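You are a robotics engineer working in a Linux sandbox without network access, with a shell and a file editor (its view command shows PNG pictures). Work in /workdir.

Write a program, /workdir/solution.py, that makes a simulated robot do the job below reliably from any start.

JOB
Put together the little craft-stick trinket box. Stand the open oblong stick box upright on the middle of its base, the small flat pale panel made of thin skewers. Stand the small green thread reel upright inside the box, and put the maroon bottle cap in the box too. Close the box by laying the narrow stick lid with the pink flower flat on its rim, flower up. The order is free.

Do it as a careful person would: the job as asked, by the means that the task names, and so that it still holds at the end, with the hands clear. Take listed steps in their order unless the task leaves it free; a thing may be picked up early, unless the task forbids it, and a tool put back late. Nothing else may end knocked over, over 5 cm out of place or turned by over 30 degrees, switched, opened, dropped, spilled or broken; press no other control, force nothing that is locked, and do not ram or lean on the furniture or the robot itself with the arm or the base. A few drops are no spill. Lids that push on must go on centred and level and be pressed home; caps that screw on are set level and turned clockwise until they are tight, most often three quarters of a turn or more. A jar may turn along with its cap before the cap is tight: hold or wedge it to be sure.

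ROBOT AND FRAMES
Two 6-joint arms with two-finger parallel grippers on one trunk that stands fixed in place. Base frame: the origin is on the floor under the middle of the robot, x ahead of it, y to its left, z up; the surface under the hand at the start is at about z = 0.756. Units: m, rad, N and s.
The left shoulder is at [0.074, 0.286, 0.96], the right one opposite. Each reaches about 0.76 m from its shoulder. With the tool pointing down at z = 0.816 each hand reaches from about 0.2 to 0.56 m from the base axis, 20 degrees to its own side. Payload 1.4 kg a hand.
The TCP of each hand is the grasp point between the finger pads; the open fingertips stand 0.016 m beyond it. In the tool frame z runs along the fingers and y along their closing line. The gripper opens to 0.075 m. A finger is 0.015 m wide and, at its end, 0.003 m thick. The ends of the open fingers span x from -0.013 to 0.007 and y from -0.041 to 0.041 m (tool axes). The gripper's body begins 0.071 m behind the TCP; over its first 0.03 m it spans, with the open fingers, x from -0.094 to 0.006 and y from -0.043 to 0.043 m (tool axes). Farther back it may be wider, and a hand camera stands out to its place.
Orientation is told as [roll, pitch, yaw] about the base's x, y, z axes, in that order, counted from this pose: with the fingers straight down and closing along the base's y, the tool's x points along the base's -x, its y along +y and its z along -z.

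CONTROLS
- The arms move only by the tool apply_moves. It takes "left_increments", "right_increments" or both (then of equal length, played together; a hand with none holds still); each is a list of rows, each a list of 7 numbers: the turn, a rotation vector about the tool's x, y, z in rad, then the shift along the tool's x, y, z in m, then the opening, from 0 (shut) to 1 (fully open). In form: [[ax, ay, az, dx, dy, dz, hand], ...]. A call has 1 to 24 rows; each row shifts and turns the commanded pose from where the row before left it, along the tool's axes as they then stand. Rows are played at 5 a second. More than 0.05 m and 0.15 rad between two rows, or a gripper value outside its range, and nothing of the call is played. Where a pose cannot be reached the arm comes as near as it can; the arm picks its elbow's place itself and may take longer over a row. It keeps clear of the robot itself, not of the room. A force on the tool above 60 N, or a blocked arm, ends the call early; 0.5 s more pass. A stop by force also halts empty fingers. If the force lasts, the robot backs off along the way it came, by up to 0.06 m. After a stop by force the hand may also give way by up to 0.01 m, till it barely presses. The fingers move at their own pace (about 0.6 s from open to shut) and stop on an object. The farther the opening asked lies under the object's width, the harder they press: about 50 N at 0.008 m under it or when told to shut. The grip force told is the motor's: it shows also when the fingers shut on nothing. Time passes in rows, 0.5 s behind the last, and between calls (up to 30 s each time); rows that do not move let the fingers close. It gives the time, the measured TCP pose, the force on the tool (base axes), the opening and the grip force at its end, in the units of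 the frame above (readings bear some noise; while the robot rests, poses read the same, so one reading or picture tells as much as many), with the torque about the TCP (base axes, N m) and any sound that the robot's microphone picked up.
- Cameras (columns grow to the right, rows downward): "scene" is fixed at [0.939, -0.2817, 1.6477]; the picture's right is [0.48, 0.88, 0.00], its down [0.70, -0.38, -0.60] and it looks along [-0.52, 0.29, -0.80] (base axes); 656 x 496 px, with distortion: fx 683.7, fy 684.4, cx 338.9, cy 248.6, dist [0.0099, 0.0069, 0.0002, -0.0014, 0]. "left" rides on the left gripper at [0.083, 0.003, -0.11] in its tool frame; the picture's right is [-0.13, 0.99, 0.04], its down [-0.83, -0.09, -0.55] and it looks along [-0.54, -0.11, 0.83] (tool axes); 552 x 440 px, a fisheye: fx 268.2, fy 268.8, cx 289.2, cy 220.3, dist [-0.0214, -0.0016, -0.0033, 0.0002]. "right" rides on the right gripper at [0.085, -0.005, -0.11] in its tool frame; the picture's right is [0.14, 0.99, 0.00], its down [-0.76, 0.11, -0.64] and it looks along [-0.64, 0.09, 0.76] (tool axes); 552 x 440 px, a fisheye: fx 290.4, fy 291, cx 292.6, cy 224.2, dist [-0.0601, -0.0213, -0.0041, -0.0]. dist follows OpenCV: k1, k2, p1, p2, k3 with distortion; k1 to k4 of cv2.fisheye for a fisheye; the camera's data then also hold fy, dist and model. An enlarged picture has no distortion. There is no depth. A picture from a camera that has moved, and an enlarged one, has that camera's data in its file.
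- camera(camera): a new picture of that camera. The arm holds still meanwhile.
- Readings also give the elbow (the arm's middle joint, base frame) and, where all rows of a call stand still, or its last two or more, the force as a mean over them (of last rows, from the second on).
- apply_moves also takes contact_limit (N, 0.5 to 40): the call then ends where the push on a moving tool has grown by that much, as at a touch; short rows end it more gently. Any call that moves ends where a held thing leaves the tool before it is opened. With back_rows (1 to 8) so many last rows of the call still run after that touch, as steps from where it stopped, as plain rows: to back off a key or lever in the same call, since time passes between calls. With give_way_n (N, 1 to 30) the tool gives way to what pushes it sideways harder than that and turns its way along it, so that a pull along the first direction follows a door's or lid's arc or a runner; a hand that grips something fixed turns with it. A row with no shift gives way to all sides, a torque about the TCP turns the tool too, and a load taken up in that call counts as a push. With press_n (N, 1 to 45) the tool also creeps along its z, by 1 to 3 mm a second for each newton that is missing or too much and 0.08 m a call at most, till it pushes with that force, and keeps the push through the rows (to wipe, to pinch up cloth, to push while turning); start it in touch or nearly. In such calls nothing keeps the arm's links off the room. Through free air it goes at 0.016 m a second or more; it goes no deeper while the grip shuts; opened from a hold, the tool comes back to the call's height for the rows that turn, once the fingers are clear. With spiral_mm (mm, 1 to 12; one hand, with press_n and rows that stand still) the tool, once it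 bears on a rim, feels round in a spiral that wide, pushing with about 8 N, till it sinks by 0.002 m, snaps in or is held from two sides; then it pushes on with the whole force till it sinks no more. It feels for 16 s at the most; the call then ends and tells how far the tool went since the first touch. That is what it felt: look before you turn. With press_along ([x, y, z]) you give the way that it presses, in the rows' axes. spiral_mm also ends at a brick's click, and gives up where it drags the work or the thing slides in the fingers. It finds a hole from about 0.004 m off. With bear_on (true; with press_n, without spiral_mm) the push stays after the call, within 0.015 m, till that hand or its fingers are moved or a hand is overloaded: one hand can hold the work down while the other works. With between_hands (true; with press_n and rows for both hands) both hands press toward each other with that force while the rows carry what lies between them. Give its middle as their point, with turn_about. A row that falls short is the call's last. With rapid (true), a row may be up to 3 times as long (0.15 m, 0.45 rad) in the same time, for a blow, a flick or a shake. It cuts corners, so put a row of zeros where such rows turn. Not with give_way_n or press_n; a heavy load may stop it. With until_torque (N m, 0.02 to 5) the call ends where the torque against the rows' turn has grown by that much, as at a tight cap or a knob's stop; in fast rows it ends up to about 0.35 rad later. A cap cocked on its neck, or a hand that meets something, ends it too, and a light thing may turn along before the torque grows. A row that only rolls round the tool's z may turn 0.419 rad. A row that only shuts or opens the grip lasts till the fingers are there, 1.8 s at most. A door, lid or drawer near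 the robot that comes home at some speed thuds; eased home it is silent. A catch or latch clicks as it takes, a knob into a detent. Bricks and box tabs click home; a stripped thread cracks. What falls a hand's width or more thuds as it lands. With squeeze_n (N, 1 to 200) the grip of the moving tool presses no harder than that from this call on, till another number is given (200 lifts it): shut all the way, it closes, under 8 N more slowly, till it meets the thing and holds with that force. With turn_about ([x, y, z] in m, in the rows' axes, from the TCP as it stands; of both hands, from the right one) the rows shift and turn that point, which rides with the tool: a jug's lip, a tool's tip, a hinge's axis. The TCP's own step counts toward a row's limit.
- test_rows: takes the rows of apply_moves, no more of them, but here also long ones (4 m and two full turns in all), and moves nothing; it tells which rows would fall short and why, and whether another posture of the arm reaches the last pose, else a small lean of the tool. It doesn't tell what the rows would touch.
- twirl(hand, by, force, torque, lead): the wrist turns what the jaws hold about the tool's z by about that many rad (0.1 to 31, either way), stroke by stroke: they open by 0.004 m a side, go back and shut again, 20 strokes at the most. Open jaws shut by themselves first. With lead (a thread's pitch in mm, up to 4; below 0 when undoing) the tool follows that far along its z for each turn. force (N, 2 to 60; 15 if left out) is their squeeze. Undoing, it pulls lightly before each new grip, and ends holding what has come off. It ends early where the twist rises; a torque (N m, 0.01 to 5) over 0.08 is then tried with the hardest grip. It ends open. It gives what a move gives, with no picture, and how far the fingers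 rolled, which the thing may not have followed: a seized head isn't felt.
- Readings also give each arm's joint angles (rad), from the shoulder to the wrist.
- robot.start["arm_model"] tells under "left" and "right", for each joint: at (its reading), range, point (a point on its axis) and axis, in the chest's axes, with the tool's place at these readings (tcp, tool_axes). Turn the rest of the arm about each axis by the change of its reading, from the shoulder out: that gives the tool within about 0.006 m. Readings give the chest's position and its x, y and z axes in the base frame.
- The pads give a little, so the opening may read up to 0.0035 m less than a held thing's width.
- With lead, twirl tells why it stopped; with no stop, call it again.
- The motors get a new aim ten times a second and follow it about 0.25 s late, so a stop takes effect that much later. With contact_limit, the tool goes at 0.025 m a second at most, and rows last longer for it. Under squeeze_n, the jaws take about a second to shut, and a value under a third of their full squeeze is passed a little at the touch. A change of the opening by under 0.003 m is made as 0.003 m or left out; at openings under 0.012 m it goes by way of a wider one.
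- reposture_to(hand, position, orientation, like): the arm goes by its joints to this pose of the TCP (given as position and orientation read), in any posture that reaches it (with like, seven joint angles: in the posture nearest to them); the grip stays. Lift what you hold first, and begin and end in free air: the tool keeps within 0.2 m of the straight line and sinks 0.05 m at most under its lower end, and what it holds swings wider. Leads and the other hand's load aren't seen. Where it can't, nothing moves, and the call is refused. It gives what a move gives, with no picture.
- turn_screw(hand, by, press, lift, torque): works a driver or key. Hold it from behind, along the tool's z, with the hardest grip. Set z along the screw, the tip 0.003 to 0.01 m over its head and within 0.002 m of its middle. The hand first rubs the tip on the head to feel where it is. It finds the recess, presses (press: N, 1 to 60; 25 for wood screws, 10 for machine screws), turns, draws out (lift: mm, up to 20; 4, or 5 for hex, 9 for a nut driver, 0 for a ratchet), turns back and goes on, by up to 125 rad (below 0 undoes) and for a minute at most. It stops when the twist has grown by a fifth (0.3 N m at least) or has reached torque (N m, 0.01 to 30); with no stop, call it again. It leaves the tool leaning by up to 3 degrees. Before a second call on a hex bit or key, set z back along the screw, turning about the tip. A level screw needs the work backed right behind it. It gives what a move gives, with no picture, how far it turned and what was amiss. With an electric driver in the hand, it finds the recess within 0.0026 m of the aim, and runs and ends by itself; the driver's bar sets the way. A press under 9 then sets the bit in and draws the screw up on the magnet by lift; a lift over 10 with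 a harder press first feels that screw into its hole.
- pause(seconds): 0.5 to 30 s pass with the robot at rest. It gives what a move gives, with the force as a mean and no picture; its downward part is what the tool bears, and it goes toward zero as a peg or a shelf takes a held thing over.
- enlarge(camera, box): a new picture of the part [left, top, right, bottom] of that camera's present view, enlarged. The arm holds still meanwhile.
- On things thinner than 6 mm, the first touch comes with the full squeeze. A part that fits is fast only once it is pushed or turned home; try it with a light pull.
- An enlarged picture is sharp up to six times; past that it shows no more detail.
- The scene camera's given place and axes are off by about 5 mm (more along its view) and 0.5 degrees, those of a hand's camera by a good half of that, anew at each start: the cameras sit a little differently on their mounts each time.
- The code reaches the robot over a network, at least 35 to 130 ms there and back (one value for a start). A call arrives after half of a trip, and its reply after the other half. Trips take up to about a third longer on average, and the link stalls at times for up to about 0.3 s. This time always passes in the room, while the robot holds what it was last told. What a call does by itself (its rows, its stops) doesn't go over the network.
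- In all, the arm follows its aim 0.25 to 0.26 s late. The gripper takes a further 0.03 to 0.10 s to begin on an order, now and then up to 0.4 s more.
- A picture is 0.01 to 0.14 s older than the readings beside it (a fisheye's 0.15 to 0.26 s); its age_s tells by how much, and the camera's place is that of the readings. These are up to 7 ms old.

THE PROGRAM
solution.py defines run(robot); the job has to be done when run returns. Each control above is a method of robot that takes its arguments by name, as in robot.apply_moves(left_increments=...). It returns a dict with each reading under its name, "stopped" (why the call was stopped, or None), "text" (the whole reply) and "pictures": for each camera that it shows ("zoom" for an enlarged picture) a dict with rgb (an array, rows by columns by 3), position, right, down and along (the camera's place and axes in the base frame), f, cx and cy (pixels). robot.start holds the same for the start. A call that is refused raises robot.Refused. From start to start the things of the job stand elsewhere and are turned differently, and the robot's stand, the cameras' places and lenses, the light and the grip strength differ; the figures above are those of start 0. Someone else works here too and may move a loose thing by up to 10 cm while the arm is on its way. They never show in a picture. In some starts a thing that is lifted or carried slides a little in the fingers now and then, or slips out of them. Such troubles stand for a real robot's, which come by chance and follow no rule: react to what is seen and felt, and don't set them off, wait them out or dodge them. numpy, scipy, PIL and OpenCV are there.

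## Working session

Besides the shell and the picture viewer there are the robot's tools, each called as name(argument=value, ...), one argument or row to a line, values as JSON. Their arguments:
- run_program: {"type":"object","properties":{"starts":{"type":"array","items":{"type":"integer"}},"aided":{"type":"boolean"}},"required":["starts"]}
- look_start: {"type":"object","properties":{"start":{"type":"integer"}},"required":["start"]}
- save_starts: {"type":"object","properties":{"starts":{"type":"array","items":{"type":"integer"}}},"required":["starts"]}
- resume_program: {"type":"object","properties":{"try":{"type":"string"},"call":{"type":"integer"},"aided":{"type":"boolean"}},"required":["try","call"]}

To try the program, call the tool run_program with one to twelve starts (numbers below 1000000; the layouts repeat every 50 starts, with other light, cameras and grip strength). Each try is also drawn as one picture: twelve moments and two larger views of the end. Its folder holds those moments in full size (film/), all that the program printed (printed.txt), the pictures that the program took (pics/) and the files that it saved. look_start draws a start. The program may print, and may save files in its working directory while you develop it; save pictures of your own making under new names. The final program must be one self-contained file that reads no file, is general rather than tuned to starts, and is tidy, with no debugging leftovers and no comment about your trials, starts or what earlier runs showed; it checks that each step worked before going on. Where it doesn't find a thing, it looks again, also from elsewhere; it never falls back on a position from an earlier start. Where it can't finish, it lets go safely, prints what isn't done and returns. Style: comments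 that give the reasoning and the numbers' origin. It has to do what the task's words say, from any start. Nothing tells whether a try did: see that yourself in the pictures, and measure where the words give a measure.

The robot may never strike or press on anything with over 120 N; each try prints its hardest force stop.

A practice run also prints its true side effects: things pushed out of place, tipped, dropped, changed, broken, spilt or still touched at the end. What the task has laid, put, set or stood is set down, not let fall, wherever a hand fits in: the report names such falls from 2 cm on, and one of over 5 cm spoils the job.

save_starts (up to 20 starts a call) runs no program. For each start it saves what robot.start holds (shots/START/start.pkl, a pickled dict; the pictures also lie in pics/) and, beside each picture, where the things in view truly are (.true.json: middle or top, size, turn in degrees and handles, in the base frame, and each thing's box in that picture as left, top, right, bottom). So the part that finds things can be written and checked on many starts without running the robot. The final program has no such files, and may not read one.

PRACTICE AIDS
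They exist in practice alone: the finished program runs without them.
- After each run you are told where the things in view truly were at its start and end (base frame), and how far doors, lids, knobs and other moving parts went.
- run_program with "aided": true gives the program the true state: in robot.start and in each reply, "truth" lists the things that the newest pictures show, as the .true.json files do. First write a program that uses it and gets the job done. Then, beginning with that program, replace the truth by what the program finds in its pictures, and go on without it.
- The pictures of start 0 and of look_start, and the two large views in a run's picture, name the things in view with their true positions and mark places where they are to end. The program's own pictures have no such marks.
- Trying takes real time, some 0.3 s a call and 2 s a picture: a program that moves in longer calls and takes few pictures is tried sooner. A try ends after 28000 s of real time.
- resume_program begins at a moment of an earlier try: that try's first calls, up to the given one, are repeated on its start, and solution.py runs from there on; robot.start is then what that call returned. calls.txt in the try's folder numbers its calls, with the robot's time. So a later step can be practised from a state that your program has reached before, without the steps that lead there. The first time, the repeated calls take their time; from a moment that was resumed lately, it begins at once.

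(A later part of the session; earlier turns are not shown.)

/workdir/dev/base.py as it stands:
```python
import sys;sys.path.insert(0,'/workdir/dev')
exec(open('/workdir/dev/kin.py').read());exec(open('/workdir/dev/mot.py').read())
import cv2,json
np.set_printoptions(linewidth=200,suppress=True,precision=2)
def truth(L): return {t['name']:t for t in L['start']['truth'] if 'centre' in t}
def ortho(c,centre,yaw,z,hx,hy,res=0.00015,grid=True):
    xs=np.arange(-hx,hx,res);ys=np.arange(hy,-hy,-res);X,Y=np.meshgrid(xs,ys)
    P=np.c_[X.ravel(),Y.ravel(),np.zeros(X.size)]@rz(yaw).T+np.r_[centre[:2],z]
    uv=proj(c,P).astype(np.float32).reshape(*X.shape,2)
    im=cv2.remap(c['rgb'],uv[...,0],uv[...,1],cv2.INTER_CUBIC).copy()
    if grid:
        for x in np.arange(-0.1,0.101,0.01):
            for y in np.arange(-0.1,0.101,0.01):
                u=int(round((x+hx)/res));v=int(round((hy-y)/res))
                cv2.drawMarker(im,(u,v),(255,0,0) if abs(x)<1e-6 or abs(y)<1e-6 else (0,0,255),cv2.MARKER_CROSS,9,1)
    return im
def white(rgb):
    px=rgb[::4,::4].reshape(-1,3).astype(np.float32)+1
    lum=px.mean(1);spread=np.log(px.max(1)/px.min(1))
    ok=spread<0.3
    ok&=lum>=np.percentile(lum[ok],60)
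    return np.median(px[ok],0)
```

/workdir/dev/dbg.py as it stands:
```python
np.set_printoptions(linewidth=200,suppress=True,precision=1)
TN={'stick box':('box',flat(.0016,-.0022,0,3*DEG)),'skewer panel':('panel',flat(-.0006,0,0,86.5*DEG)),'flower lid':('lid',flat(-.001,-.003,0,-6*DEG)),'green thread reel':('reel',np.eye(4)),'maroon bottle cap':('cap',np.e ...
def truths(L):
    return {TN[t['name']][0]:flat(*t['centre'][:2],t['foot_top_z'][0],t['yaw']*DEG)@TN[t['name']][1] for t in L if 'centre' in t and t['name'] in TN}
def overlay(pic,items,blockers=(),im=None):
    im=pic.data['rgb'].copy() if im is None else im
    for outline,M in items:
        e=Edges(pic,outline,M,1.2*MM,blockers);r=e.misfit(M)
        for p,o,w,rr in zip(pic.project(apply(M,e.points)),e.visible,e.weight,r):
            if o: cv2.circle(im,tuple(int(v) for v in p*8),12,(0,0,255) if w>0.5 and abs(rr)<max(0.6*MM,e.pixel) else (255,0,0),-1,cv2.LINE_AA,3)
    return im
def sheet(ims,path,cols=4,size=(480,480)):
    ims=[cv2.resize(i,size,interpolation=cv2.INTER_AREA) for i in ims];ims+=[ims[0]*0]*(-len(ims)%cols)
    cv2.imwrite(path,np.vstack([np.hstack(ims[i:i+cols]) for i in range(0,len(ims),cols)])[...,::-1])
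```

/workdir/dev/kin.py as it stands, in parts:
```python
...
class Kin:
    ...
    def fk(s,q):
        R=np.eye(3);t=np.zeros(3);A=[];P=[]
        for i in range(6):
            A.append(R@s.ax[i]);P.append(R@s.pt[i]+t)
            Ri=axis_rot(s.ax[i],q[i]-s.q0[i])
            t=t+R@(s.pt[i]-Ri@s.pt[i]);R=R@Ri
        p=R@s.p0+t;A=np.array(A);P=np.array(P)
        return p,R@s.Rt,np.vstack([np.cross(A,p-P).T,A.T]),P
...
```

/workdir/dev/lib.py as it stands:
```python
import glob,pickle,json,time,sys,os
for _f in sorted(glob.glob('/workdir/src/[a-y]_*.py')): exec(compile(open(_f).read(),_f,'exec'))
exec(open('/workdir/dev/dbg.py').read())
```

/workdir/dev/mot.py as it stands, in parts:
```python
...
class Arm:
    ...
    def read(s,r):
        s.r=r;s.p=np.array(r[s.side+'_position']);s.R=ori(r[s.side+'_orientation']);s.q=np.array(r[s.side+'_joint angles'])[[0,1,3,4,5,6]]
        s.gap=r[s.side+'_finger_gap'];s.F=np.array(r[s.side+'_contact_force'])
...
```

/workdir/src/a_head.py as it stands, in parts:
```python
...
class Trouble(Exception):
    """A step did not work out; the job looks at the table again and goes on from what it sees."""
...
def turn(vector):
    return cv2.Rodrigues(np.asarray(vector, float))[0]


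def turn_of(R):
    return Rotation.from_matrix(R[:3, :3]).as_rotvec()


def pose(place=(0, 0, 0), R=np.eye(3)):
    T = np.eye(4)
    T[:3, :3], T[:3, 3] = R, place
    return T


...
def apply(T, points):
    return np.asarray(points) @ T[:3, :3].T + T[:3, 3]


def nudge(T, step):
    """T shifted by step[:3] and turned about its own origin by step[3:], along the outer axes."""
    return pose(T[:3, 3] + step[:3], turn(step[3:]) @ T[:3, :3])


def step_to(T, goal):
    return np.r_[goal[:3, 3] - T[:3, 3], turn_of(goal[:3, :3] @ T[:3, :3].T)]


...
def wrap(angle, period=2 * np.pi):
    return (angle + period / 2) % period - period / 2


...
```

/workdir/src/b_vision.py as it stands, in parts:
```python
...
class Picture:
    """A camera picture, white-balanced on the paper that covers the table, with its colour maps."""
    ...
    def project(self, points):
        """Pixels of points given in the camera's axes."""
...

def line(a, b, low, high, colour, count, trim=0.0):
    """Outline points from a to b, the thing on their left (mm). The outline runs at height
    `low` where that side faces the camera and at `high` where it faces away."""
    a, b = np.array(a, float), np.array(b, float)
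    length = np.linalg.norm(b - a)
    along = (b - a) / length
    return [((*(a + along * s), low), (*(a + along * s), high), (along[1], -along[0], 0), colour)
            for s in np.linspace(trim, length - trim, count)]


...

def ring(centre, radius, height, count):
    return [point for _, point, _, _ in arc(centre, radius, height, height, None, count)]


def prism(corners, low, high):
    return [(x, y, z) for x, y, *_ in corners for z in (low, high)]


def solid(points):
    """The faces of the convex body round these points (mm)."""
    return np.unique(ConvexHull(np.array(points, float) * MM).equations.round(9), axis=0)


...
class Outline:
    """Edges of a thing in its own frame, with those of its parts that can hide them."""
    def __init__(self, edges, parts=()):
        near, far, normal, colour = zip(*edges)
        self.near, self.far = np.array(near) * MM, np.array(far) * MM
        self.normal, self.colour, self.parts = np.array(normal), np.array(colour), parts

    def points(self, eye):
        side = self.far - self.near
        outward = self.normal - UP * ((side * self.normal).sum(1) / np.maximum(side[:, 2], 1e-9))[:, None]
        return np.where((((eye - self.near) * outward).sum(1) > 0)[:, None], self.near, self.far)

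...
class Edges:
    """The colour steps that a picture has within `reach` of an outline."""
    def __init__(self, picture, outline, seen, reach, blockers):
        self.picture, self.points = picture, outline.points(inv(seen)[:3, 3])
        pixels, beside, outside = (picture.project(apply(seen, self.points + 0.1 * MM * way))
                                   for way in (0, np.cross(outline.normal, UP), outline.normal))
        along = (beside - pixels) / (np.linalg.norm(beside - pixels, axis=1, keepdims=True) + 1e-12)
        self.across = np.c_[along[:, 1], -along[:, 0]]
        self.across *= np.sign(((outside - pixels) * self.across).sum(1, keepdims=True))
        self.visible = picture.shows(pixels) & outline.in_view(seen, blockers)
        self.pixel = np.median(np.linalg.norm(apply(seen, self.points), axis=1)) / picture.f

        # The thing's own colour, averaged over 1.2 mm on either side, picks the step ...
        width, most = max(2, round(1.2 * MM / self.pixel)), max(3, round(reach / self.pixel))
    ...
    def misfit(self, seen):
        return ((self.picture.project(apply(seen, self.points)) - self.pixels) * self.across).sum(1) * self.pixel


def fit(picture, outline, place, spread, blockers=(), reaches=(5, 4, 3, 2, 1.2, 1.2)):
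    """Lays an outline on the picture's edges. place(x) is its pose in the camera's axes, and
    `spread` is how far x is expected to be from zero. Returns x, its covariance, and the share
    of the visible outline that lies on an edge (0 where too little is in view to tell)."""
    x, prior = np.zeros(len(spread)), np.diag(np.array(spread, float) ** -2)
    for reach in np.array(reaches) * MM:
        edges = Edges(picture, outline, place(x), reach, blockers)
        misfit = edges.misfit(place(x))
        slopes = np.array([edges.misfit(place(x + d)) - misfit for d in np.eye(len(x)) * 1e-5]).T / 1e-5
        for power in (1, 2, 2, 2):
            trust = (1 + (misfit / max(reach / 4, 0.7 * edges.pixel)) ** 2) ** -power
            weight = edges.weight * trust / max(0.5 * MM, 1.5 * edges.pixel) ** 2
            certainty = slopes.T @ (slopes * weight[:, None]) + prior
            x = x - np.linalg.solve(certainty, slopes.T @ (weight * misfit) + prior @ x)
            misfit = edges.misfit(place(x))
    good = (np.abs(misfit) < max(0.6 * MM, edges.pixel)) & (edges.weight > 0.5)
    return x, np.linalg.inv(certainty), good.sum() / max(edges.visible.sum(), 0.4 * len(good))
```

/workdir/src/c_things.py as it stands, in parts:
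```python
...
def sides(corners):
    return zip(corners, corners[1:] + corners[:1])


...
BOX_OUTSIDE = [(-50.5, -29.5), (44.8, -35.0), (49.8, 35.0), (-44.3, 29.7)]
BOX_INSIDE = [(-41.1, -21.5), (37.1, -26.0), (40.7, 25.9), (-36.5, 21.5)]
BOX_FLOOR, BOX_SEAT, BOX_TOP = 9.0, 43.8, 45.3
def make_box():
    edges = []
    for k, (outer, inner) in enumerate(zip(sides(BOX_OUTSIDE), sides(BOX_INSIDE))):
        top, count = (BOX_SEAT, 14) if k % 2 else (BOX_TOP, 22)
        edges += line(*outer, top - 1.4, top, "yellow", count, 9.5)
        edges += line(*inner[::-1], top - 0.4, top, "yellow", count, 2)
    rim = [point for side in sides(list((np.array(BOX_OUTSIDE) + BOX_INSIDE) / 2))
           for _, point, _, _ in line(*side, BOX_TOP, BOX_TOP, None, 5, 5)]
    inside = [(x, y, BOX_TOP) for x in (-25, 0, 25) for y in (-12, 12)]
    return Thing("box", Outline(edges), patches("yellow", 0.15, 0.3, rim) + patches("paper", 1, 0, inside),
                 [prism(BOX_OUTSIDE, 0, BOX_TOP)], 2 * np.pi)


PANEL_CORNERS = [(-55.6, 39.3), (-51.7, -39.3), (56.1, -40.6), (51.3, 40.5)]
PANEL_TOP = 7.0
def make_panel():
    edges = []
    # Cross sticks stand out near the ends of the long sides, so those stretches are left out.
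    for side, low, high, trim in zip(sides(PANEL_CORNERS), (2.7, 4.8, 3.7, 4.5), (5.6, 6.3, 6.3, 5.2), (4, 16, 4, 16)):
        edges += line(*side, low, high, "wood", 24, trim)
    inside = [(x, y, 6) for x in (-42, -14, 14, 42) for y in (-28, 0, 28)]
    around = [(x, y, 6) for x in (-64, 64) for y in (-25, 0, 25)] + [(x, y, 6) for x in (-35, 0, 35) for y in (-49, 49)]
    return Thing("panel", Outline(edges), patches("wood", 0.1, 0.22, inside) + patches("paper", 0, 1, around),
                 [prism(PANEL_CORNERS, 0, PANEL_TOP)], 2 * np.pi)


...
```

View /workdir/dev/a.png

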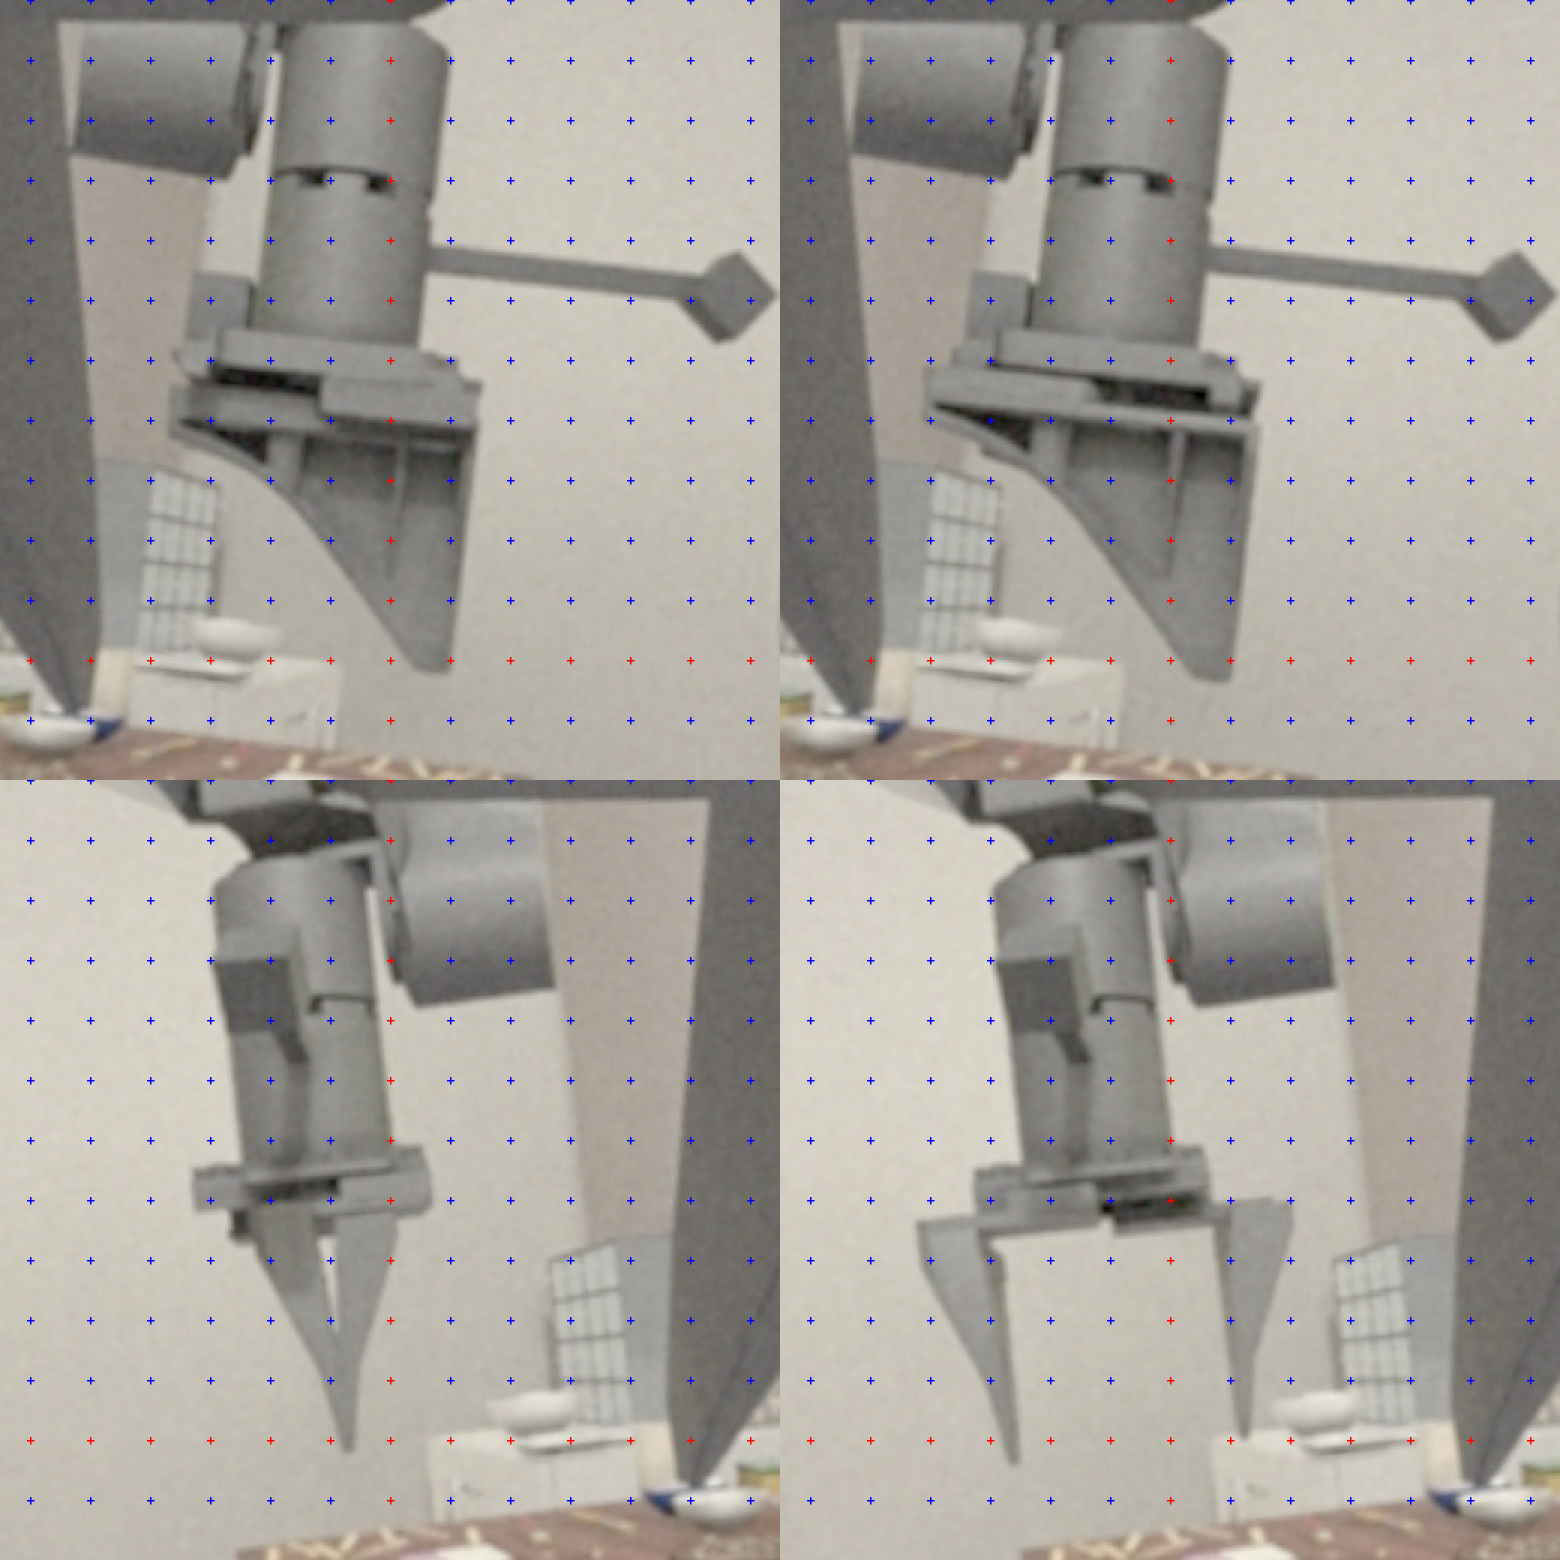

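```bash
cd /workdir; python - <<'E'
s=open('src/b_vision.py').read()
old=s[s.index("def line("):s.index("def ring(")]
new='''def stroke(a, b, out, colour, count, trim=0.0, drop=0.0):
    """Outline points from a to b (mm), each as (near, far, out, along, colour). `out` points
    away from the thing. An upright side shows its foot (`near`, lower by `drop`) as the outline
    where it faces the camera, and its top (`far`) where it faces away."""
    a, b = np.array(a, float), np.array(b, float)
    length = np.linalg.norm(b - a)
    along = (b - a) / length
    return [(a + along * s - UP * drop, a + along * s, out, along, colour)
            for s in np.linspace(trim, length - trim, count)]


def line(a, b, low, high, colour, count, trim=0.0):
    """The level edge of an upright side, the thing on its left."""
    out = np.cross(np.r_[b, 0] - np.r_[a, 0], UP)
    return stroke((*a, high), (*b, high), out / np.linalg.norm(out), colour, count, trim, high - low)


def arc(centre, radius, low, high, colour, count, span=(0, 360), taper=0.0):
    angles = np.linspace(*span, count, endpoint=span[1] - span[0] < 360) * DEG
    return [((*(centre + (radius - taper) * n), low), (*(centre + radius * n), high), (*n, 0), (-n[1], n[0], 0), colour)
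            for n in np.c_[np.cos(angles), np.sin(angles)]]


'''
s=s.replace(old,new)
s=s.replace("return [point for _, point, _, _ in arc(centre, radius, height, height, None, count)]","return [edge[1] for edge in arc(centre, radius, height, height, None, count)]")
s=s.replace("""        near, far, normal, colour = zip(*edges)
        self.near, self.far = np.array(near) * MM, np.array(far) * MM
        self.normal, self.colour, self.parts = np.array(normal), np.array(colour), parts
""","""        near, far, self.normal, self.along, self.colour = map(np.array, zip(*edges))
        self.near, self.far, self.parts = near * MM, far * MM, parts
""")
s=s.replace("(0, np.cross(outline.normal, UP), outline.normal)","(0, outline.along, outline.normal)")
open('src/b_vision.py','w').write(s)
s=open('src/c_things.py').read()
s=s.replace("""    rim = [point for side in sides(list((np.array(BOX_OUTSIDE) + BOX_INSIDE) / 2))
           for _, point, _, _ in line(*side, BOX_TOP, BOX_TOP, None, 5, 5)]""","""    rim = [edge[1] for side in sides(list((np.array(BOX_OUTSIDE) + BOX_INSIDE) / 2))
           for edge in line(*side, BOX_TOP, BOX_TOP, None, 5, 5)]""")
open('src/c_things.py','w').write(s)
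E
cat > dev/t5.py <<'E'
exec(open('/workdir/dev/lib.py').read())
def fingers(v,gap):
    E=[]
    for s in (-1,1):
        P=lambda x,t,h:(x,s*(gap/2+t),16-h)
        E+=stroke(P(7,v[0],0),P(7,v[1],28),(0,s,0),'dark',16,1.5)+stroke(P(7,v[2],32),P(7,v[3],52),(0,s,0),'dark',8,1)
        E+=stroke(P(v[4],0,2),P(v[5],0,42),(0,-s,0),'dark',16,2)+stroke(P(v[4],0,v[6]),P(7,0,v[6]),(0,-s,0),'dark',5,3)
        E+=stroke(P(7,0.3,v[7]),P(7,1.8,v[7]),(0,0,1),'dark',3,0)
    return Outline(E)
D=[]
for f in sorted(glob.glob('runs/00[57]_start*/log.pkl')):
    L=pickle.load(open(f,'rb'))
    for t in L.get('tips',[]):
        if t['gap']>0.02 and 'zoom' in t: D.append((f[5:16],t['side'],t['gap']*1e3,Picture(t['zoom']),pose(t['p'],t['R'])))
    for h in L['hand']:
        if 0: D.append((f[5:16],h['side'],75,Picture(h['pic']),pose(h['p'],h['R'])))
v0=np.array([1.6,6.9,8.3,16.6,-6.8,-43,0,0.5]);v=v0.copy();sv=np.array([1,1,1,1,2,4,1,1.])
for it in range(5):
    H=np.diag(sv**-2);g=(v-v0)/sv**2;ims=[]
    for f,side,gap,pic,T in D:
        C=inv(pic.pose)@T;o=fingers(v,gap);pl=lambda x:C@pose(x[:3],turn(x[3:]));sig=np.array([.003]*3+[.005]*3)
        x,cov,q=fit(pic,o,pl,sig,reaches=(8,6,4,3,2,1.2,1.2))
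        e=Edges(pic,o,pl(x),1.2*MM,());r=e.misfit(pl(x))
        Jp=np.array([(e.misfit(pl(x+d))-r)/1e-5 for d in np.eye(6)*1e-5]).T;P0=e.points;Js=[]
        for d in np.eye(len(v))*0.01: e.points=fingers(v+d,gap).far;Js.append((e.misfit(pl(x))-r)/0.01)
        Js=np.array(Js).T;w=e.weight/(0.3*MM)**2/(1+(r/(0.5*MM))**2)**2
        A=Jp.T@(Jp*w[:,None])+np.diag(sig**-2);B=Jp.T@(Js*w[:,None]);gp=Jp.T@(w*r)+x/sig**2
        H+=Js.T@(Js*w[:,None])-B.T@np.linalg.solve(A,B);g+=Js.T@(w*r)-B.T@np.linalg.solve(A,gp)
        if it==4: print(f,side,round(gap),x[:3]*1e3,x[3:]/DEG,round(q,2),np.sqrt(np.diag(cov))[:3]*1e3);ims.append(overlay(pic,[(o,pl(x))]))
    v=v-np.linalg.solve(H,g);print(v.round(2).tolist())
sheet(ims[:8],'dev/a.png')
E
python dev/t5.py
```

```text
Traceback (most recent call last):
  File "/workdir/dev/t5.py", line 14, in <module>
    if t['gap']>0.02 and 'zoom' in t: D.append((f[5:16],t['side'],t['gap']*1e3,Picture(t['zoom']),pose(t['p'],t['R'])))
       ~^^^^^^^
TypeError: string indices must be integers, not 'str'
```

```bash
cd /workdir; sed -i 's/runs\/00\[57\]_start/runs\/007_start/' dev/t5.py; python dev/t5.py
```

```text
[2.17, 7.28, 8.76, 17.1, -6.44, -36.51, 0.77, 1.39]
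[2.18, 7.24, 8.74, 17.07, -7.07, -35.35, 0.71, 1.67]
[2.15, 7.2, 8.69, 17.02, -7.39, -35.09, 0.68, 1.78]
[2.13, 7.18, 8.67, 17.0, -7.54, -35.0, 0.68, 1.82]
007_start12 right 75 [ 2.8  1.5 -7.3] [ 0.2 -0.  -0.1] 1.0 [0.1 0.1 0.3]
007_start12 right 38 [ 3.1  1.5 -7.5] [ 0.3 -0.1 -0.1] 0.96 [0.3 0.1 0.6]
007_start12 left 75 [-2.1 -2.6  1.9] [ 0.2  0.  -0.2] 1.0 [0.1 0.1 0.3]
007_start12 left 38 [-1.8 -2.5  0.9] [ 0.1 -0.  -0. ] 0.96 [0.3 0.1 0.6]
007_start19 right 75 [ 4.2 -0.4 -4.3] [-0. -0.  0.] 1.0 [0.1 0.1 0.3]
007_start19 right 38 [ 4.2 -0.5 -4.4] [-0.1 -0.   0. ] 0.97 [0.2 0.1 0.6]
007_start19 left 75 [ 1.5 -2.9  1.6] [-0.   0.1  0. ] 0.89 [0.2 0.1 0.4]
007_start19 left 38 [ 2.2 -3.2  1.2] [0.  0.1 0.1] 0.91 [0.3 0.1 0.6]
007_start8/ right 75 [-1.9 -0.9  5.2] [ 0.1  0.  -0. ] 0.98 [0.1 0.1 0.3]
007_start8/ right 38 [-1.2 -1.   3.5] [ 0.2 -0.1 -0. ] 0.69 [0.4 0.1 1. ]
007_start8/ left 75 [-1.9  0.6 -2.3] [ 0.   0.  -0.1] 0.75 [0.2 0.1 0.4]
007_start8/ left 38 [-1.5  0.9 -3.3] [ 0.1  0.  -0. ] 0.95 [0.3 0.1 0.6]
[2.12, 7.18, 8.66, 16.99, -7.61, -34.95, 0.68, 1.83]
```

```bash
cd /workdir; cat > dev/t6.py <<'E'
exec(open('/workdir/dev/base.py').read())
np.set_printoptions(precision=4)
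for s,side in ((0,'left'),(0,'right'),(9,'right')):
    S=pickle.load(open(f'shots/{s}/start.pkl','rb'));k=Kin(S,side)
    print(side,S['chest position'],'rng',k.rng.tolist())
    p,R,J,P=k.fk(np.zeros(6));print(np.c_[P,J[3:].T]);print(p,R.T.round(3).tolist())
E
python dev/t6.py
```

```text
left [-0.0, -0.0, 0.96] rng [[-2.58309, 3.01942], [-1.53589, 2.05949], [0.03491, 3.05433], [-1.53589, 1.53589], [0.03491, 3.10669], [-2.05949, 2.05949]]
[[ 0.06    0.3     0.9191  0.      0.     -1.    ]
 [ 0.0799  0.3     0.96   -0.      1.      0.    ]
 [ 0.08    0.3     1.224  -0.      1.      0.    ]
 [ 0.02    0.3     1.469  -0.      1.      0.    ]
 [-0.0195  0.3     1.543  -1.     -0.     -0.0001]
 [ 0.02    0.2647  1.543  -0.      1.     -0.    ]]
[0.064  0.1337 1.543 ] [[1.0, 0.0, 0.0], [-0.0, 0.0, 1.0], [0.0, -1.0, 0.0]]
right [-0.0, -0.0, 0.96] rng [[-2.58309, 3.01942], [-1.53589, 2.05949], [0.03491, 3.05433], [-1.53589, 1.53589], [0.03491, 3.10669], [-2.05949, 2.05949]]
[[ 0.06   -0.3     0.9191  0.      0.      1.    ]
 [ 0.08   -0.3     0.96   -0.      1.      0.    ]
 [ 0.08   -0.3     1.224  -0.      1.      0.    ]
 [ 0.02   -0.2999  1.469  -0.      1.     -0.    ]
 [-0.0195 -0.3     1.543   1.      0.      0.0001]
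 [ 0.02   -0.2647  1.543   0.0001  1.      0.    ]]
[ 0.064  -0.1337  1.5431] [[1.0, -0.0, 0.0], [0.0, 0.0, -1.0], [0.0, 1.0, 0.0]]
right [-0.0, -0.0, 0.9599] rng [[-2.58309, 3.01942], [-1.53589, 2.05949], [0.03491, 3.05433], [-1.53589, 1.53589], [0.03491, 3.10669], [-2.05949, 2.05949]]
[[ 0.06   -0.3     0.919   0.      0.      1.    ]
 [ 0.08   -0.3     0.9599  0.0001  1.      0.    ]
 [ 0.08   -0.3     1.2239  0.0001  1.     -0.    ]
 [ 0.0201 -0.3     1.4689  0.0001  1.      0.    ]
 [-0.0194 -0.3     1.5429  1.     -0.0001  0.0002]
 [ 0.02   -0.2647  1.5428  0.      1.      0.    ]]
[ 0.0641 -0.1337  1.5428] [[1.0, -0.0, 0.0], [0.0, 0.0, -1.0], [0.0, 1.0, 0.0]]
```

```bash
cd /workdir; python - <<'E'
s=open('src/b_vision.py').read()
old=s[s.index("def fit("):]
new='''def spread(*sigmas):
    return np.diag(np.square(sigmas))


def fit(picture, outline, view, guess, doubt, blockers=(), reaches=(5, 4, 3, 2, 1.2, 1.2)):
    """Lays an outline on the picture's edges. `view` leads from the frame of `guess` to the
    camera's axes; `doubt` is the covariance of the step from the guess to the truth. Returns the
    pose, its covariance and the share of the visible outline that lies on an edge."""
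    step, prior = np.zeros(6), np.linalg.inv(doubt)
    for reach in np.array(reaches) * MM:
        edges = Edges(picture, outline, view @ nudge(guess, step), reach, blockers)
        misfit, *nearby = (edges.misfit(view @ nudge(guess, step + d)) for d in np.eye(7, 6, -1) * 1e-5)
        slopes = (nearby - misfit).T / 1e-5
        for power in (1, 2, 2, 2):
            trust = (1 + (misfit / max(reach / 4, 0.7 * edges.pixel)) ** 2) ** -power
            weight = edges.weight * trust / max(0.5 * MM, 1.5 * edges.pixel) ** 2
            certainty = slopes.T @ (slopes * weight[:, None]) + prior
            step = step - np.linalg.solve(certainty, slopes.T @ (weight * misfit) + prior @ step)
            misfit = edges.misfit(view @ nudge(guess, step))
    good = (np.abs(misfit) < max(0.6 * MM, edges.pixel)) & (edges.weight > 0.5)
    # A few visible points fit anywhere, so at least 30 % of the outline counts as visible.
    return nudge(guess, step), np.linalg.inv(certainty), good.sum() / max(edges.visible.sum(), 0.3 * len(good))


class Camera:
    def __init__(self, robot, name):
        self.robot, self.name = robot, name
        self.lens = Picture(robot.start["pictures"][name])

    def whole(self):
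        return Picture(self.robot.camera(camera=self.name)["pictures"][self.name])

    def close_up(self, points, margin):
        """An enlarged picture round these points (camera's axes), with some paper about them."""
        pixels = self.lens.project(points).clip(0, self.lens.size)
        middle = (pixels.min(0) + pixels.max(0)) / 2
        half = np.ptp(pixels, axis=0).max() / 2 + self.lens.f * margin / np.linalg.norm(points.mean(0))
        half = np.clip(half, self.lens.size[1] / 12, self.lens.size[1] / 2)
        middle = middle.clip(half, self.lens.size - half)
        box = [int(v) for v in np.r_[middle - half, middle + half]]
        return Picture(self.robot.enlarge(camera=self.name, box=box)["pictures"]["zoom"])


'''
s=s.replace(old,new)
open('src/b_vision.py','w').write(s)
s=open('src/c_things.py').read()
s=s.replace("[(-55.6, 39.3), (-51.7, -39.3), (56.1, -40.6), (51.3, 40.5)]","[(-55.8, 40.0), (-51.5, -39.9), (55.8, -40.0), (51.5, 39.9)]")
s=s.replace("(2.7, 4.8, 3.7, 4.5), (5.6, 6.3, 6.3, 5.2), (4, 16, 4, 16)","(3.2, 4.6) * 2, (6.0, 5.8) * 2, (4, 16) * 2")
s=s.replace("[prism(PANEL_CORNERS, 0, PANEL_TOP)], 2 * np.pi)","[prism(PANEL_CORNERS, 0, PANEL_TOP)], np.pi)")
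open('src/c_things.py','w').write(s)
E
cat > src/d_arm.py <<'E'
# ---------------------------------------------------------------- the hand's shape (mm, tool axes)
# Seen from the side a finger is a triangle with a flat tip 12 wide: its edge on the camera's
# side is straight and the other one slants. It thickens with the height above the tip.

TIP = np.array([2.0, 0.0, 16.0]) * MM
FULL_GAP = 0.075
FINGER_HEIGHTS, FINGER_BACKS, FINGER_THICKNESS = (0, 29, 53, 72), (-5, -31, -53, -94), (2.1, 7.3, 17.3, 24)


def finger_section(height, side):
    back, thick = (np.interp(height, FINGER_HEIGHTS, v) for v in (FINGER_BACKS, FINGER_THICKNESS))
    return [(x, side * y, 16 - height) for x in (7, back) for y in (0, thick)]


FINGER_SOLIDS = [(side, solid(finger_section(low, side) + finger_section(high, side)))
                 for side in (-1, 1) for low, high in zip(FINGER_HEIGHTS, FINGER_HEIGHTS[1:])]
PALM = prism([(7, 45), (7, -45), (-94, -45), (-94, 45)], -56, -85)
PALM_SOLID = solid(PALM)


def finger_points(gap, heights):
    return np.vstack([np.array(finger_section(h, side)) * MM + (0, side * gap / 2, 0) for h in heights for side in (-1, 1)])


def hand_points(gap):
    """Points on the fingers, the palm, and the camera with its bar."""
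    camera = [(45, 0, -114), (91, 13, -103), (91, -13, -103), (107, 13, -119), (107, -13, -119)]
    return np.vstack([finger_points(gap, (0, 10, 20, 35, 53, 72)), np.array(PALM[::2] + camera) * MM])


def finger_outline(gap):
    """The fingers' edges as the hand's camera sees them."""
    edges = []
    for side in (-1, 1):
        def at(x, thick, height):
            return x, side * (gap / MM / 2 + thick), 16 - height
        edges += stroke(at(7, 2.1, 0), at(7, 7.2, 28), (0, side, 0), "dark", 16, 1.5)
        edges += stroke(at(7, 8.7, 32), at(7, 17, 52), (0, side, 0), "dark", 8, 1)
        edges += stroke(at(-7.6, 0, 2), at(-35, 0, 42), (0, -side, 0), "dark", 16, 2)
        edges += stroke(at(-7.6, 0, 0.7), at(7, 0, 0.7), (0, -side, 0), "dark", 5, 3)
        edges += stroke(at(7, 0.3, 1.8), at(7, 1.8, 1.8), (0, 0, 1), "dark", 3)
    return Outline(edges)


def hand_pose(point, yaw, lean):
    """The tool's pose with its fingertips over `point`, their lowest corner at its height.
    A lean points the fingers outward along `yaw`, which adds reach and lowers the camera."""
    R = turn(UP * yaw) @ turn([0, -lean, 0]) @ np.diag([-1.0, 1.0, -1.0])
    return pose(point + UP * 5 * MM * np.sin(lean) - R @ TIP, R)


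def heading(T):
    return np.arctan2(-T[0, 1], T[1, 1])


# ---------------------------------------------------------------- an arm

# Link lengths, from the joints' axes in robot.start["arm_model"].
SHOULDER_OUT, UPPER_ARM, FOREARM, FOREARM_BEND, WRIST_LINK = 0.020, 0.264, 0.2522, 0.240, 0.074
WRIST_IN_TOOL = np.array([-0.044, 0.0, -0.1663])


class Arm:
    """One arm with its camera. `read` is the tool's pose by the motors, `tool` the same with the
    tilt put right that the camera has shown, and `command` the pose last asked for."""

    def __init__(self, robot, side):
        self.robot, self.side, self.camera = robot, side, Camera(robot, side)
        start = robot.start
        self.shoulder = np.add(start["chest position"], [*start["arm_model"][side]["point"][0][:2], 0])
        # The wrist's joints are off by some 2 degrees each (pitch, swing, roll); sag and the
        # mounting of hand and arm add smaller tilts. These are learnt from things that lie level.
        self.offsets, self.offset_doubt = np.zeros(8), spread(*np.array([2.5, 2, 2, 0.5, 0.4, 0.4, 0.4, 0.4]) * DEG)
        self.take(start)
        self.command, self.opening = self.read, 1.0
        self.view = self.given_view = inv(self.camera.lens.pose) @ self.read
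        self.calibrated = False
        self.load, self.held, self.hold_gap = None, None, None

    def take(self, reply):
        R = Rotation.from_euler("xyz", reply[self.side + "_orientation"]).as_matrix() @ np.diag([-1.0, 1.0, -1.0])
        self.read, self.gap = pose(reply[self.side + "_position"], R), reply[self.side + "_finger_gap"]

    @property
    def tool(self):
        return nudge(self.read, np.r_[0, 0, 0, self.tilt_model(self.read) @ self.offsets])

    # -- reach

    def plane(self, T):
        """For tool poses: the wrist's place from the shoulder, the arm's outward direction,
        the pitch joints' axis, and the direction of the link before the wrist."""
        wrist = T[..., :3, 3] + T[..., :3, :3] @ WRIST_IN_TOOL - self.shoulder
        out = wrist * [1, 1, 0] / np.linalg.norm(wrist[..., :2], axis=-1, keepdims=True)
        axis = np.cross(UP, out)
        link = T[..., :3, 2] - axis * (T[..., :3, 2] * axis).sum(-1, keepdims=True)
        return wrist, out, axis, link / np.linalg.norm(link, axis=-1, keepdims=True)

    def margins(self, T):
        """The reach that is left (m), and the angle left to the nearest stop of a wrist joint."""
        wrist, out, axis, link = self.plane(T)
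        span = wrist - WRIST_LINK * link - SHOULDER_OUT * out
        length = np.linalg.norm(span, axis=-1)
        cosine = (FOREARM ** 2 + length ** 2 - UPPER_ARM ** 2) / (2 * FOREARM * length)
        forearm = np.arctan2((span * out).sum(-1), span[..., 2]) + np.arccos(cosine.clip(-1, 1)) + FOREARM_BEND
        pitch = wrap(np.arctan2((link * out).sum(-1), link[..., 2]) - forearm)
        unrolled = np.cross(axis, link)
        roll = np.arctan2((unrolled * T[..., :3, 1]).sum(-1), (unrolled * T[..., :3, 0]).sum(-1))
        return UPPER_ARM + FOREARM - length, np.minimum(88 * DEG - np.abs(pitch), 118 * DEG - np.abs(roll))

    def within_reach(self, T):
        """T, drawn toward the shoulder as far as is needed to reach it."""
        for _ in range(40):
            reach, angle = self.margins(T)
            if reach > 3 * MM and angle > 0:
                break
            T = pose(T[:3, 3] - 2 * MM * self.plane(T)[1], T[:3, :3])
        return T

    # -- moving

    def play(self, poses, **options):
        """Leads the commanded pose through these poses."""
        rows = [[*turn_of(step), *step[:3, 3], self.opening]
                for step in (inv(a) @ b for a, b in zip([self.command] + poses, poses))]
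        for first in range(0, len(rows), 24):
            reply = self.robot.apply_moves(**{self.side + "_increments": np.array(rows[first:first + 24]).tolist()}, **options)
            self.take(reply)
            if reply["stopped"]:
                self.command = self.read
                raise Trouble(f"the {self.side} arm stopped: {reply['stopped']}")
        self.command = poses[-1]

    def pass_through(self, poses, stride):
        """Plays a path of commanded poses in rows no longer than `stride` and 4 rad a metre."""
        rows = []
        for a, b in zip([self.command] + poses, poses):
            step = step_to(a, b)
            count = int(max(np.linalg.norm(step[:3]), np.linalg.norm(step[3:]) / 4) / stride) + 1
            rows += [nudge(a, step * (k + 1) / count) for k in range(count)]
        self.play(rows)

    def as_read(self, T):
        return nudge(T, np.r_[0, 0, 0, -self.tilt_model(T) @ self.offsets])

    def route(self, start, goal, stride):
        """Poses from start to goal that swing about the shoulder and keep the wrist's roll off its stops."""
        ends = []
        for T in (start, goal):
            x, y, z = T[:3, 3] - self.shoulder
            bearing = np.arctan2(y, x)
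            ends.append(np.r_[np.hypot(x, y), z, bearing, bearing + wrap(heading(T) - bearing),
                              turn_of(turn(-UP * heading(T)) @ T[:3, :3] @ np.diag([-1.0, 1.0, -1.0]))])
        change = ends[1] - ends[0]
        count = int(max(np.linalg.norm(goal[:3, 3] - start[:3, 3]), np.linalg.norm(change[3:]) / 4) * 1.2 / stride) + 2
        return [pose(self.shoulder + (r * np.cos(bearing), r * np.sin(bearing), z),
                     turn(UP * yaw) @ turn(lean) @ np.diag([-1.0, 1.0, -1.0]))
                for r, z, bearing, yaw, *lean in np.linspace(*ends, count)]

    def shift(self, step, stride=12 * MM):
        self.pass_through([nudge(self.command, step)], stride)

    def settle(self, goal, tolerance, tries=8):
        """The joints stick and trail their command by some mm, so what is still missing is added
        to the command until the tool is there. The command may lead by 18 mm at most, which is
        about 25 N against something that is in the way."""
        for _ in range(tries):
            miss = step_to(self.tool, goal)
            if np.linalg.norm(miss[:3]) < tolerance and np.linalg.norm(miss[3:]) < 12 * tolerance:
                break
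            ahead = step_to(self.as_read(goal), nudge(self.command, miss))
            ahead *= min(1, 18 * MM / np.linalg.norm(ahead[:3] + 1e-9), 6 * DEG / np.linalg.norm(ahead[3:] + 1e-9))
            self.shift(step_to(self.command, nudge(self.as_read(goal), ahead)))

    def set_gap(self, gap, **options):
        self.opening = float(np.clip(gap / FULL_GAP, 0, 1))
        self.play([self.command] * 2, **options)

    # -- seeing

    def blockers(self, with_load=True):
        """What hides the table from the hand's camera, as (pose in the camera's axes, faces)."""
        parts = [(self.view @ pose((0, side * self.gap / 2, 0)), faces) for side, faces in FINGER_SOLIDS]
        if self.load and with_load:
            parts += [(self.view @ self.held, faces) for faces in self.load.solids]
        return parts + [(self.view, PALM_SOLID)]

    def calibrate(self):
        """The camera's given place on the hand is off by some mm; the open fingers show by how much."""
        outline = finger_outline(self.gap)
        picture = self.camera.close_up(apply(self.given_view, outline.far), 12 * MM)
        shift, _, share = fit(picture, outline, self.given_view, pose(), spread(*[4 * MM] * 3, *[0.3 * DEG] * 3),
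                              reaches=(9, 7, 5, 4, 3, 2, 1.2, 1.2))
        note("calibrate", self.side, shift[:3, 3] / MM, share, picture=picture, items=[(outline, self.given_view @ shift)])
        if share > 0.7:
            self.view, self.calibrated = self.given_view @ shift, True

    def tilt_model(self, T):
        """How each of the offsets turns the tool."""
        wrist, _, axis, link = self.plane(T)
        stretch = (np.linalg.norm(wrist[:2]) - 0.45) / 0.1
        return np.c_[axis, np.cross(axis, link), T[:3, 2], axis * stretch, T[:3, :2], np.eye(3)[:, :2]]

    def tilt_doubt(self):
        """Covariance of the tool's tilt; the play in the gears adds 0.4 degrees."""
        model = self.tilt_model(self.read)[:2]
        return model @ self.offset_doubt @ model.T + spread(0.4 * DEG, 0.4 * DEG)

    def learn_tilt(self, seeming_tilt, doubt_after):
        """A level thing that seems tilted tells the tool's tilt (a Kalman step)."""
        doubt = self.tilt_doubt()
        gain = self.offset_doubt @ self.tilt_model(self.read)[:2].T @ np.linalg.inv(doubt)
        self.offsets = self.offsets - gain @ seeming_tilt
        self.offset_doubt = self.offset_doubt - gain @ (doubt - doubt_after) @ gain.T + np.eye(8) * (0.1 * DEG) ** 2


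E
cat > dev/t7.py <<'E'
exec(open('/workdir/dev/lib.py').read())
import kin
class R: start=pickle.load(open('shots/0/start.pkl','rb'))
rng=np.random.default_rng(0)
for side in ('left','right'):
    a=Arm(R,side);k=kin.Kin(R.start,side);print(a.shoulder)
    for i in range(5):
        q=np.array([rng.uniform(-1,1),rng.uniform(0.5,1.4),rng.uniform(0.4,1.5),rng.uniform(0.3,1.5),rng.uniform(1,2.1),rng.uniform(-2,2)])
        p,Rm,_,_=k.fk(q);r,ang=a.margins(pose(p,Rm))
        print(round(r*1e3,1),round((0.5162-np.sqrt(.264**2+.2522**2+2*.264*.2522*np.cos(q[2]-.24)))*1e3,1),round(ang/DEG,1),round(min(88-abs(q[3])/DEG,118-abs(q[5])/DEG),1))
E
cd dev && sed -i "s/open('shots/open('\/workdir\/shots/" t7.py && python t7.py
```

```text
[0.1 0.3 1. ]
2.7 2.7 23.4 23.4
36.6 36.6 4.0 4.0
58.6 58.6 58.7 58.7
2.3 2.4 62.3 62.3
98.5 98.6 3.4 3.4
[ 0.1 -0.3  1. ]
6.0 6.1 21.1 21.2
88.2 88.3 46.2 46.2
22.3 22.3 9.6 9.6
66.3 66.4 16.8 16.8
27.3 27.5 15.3 15.3
```

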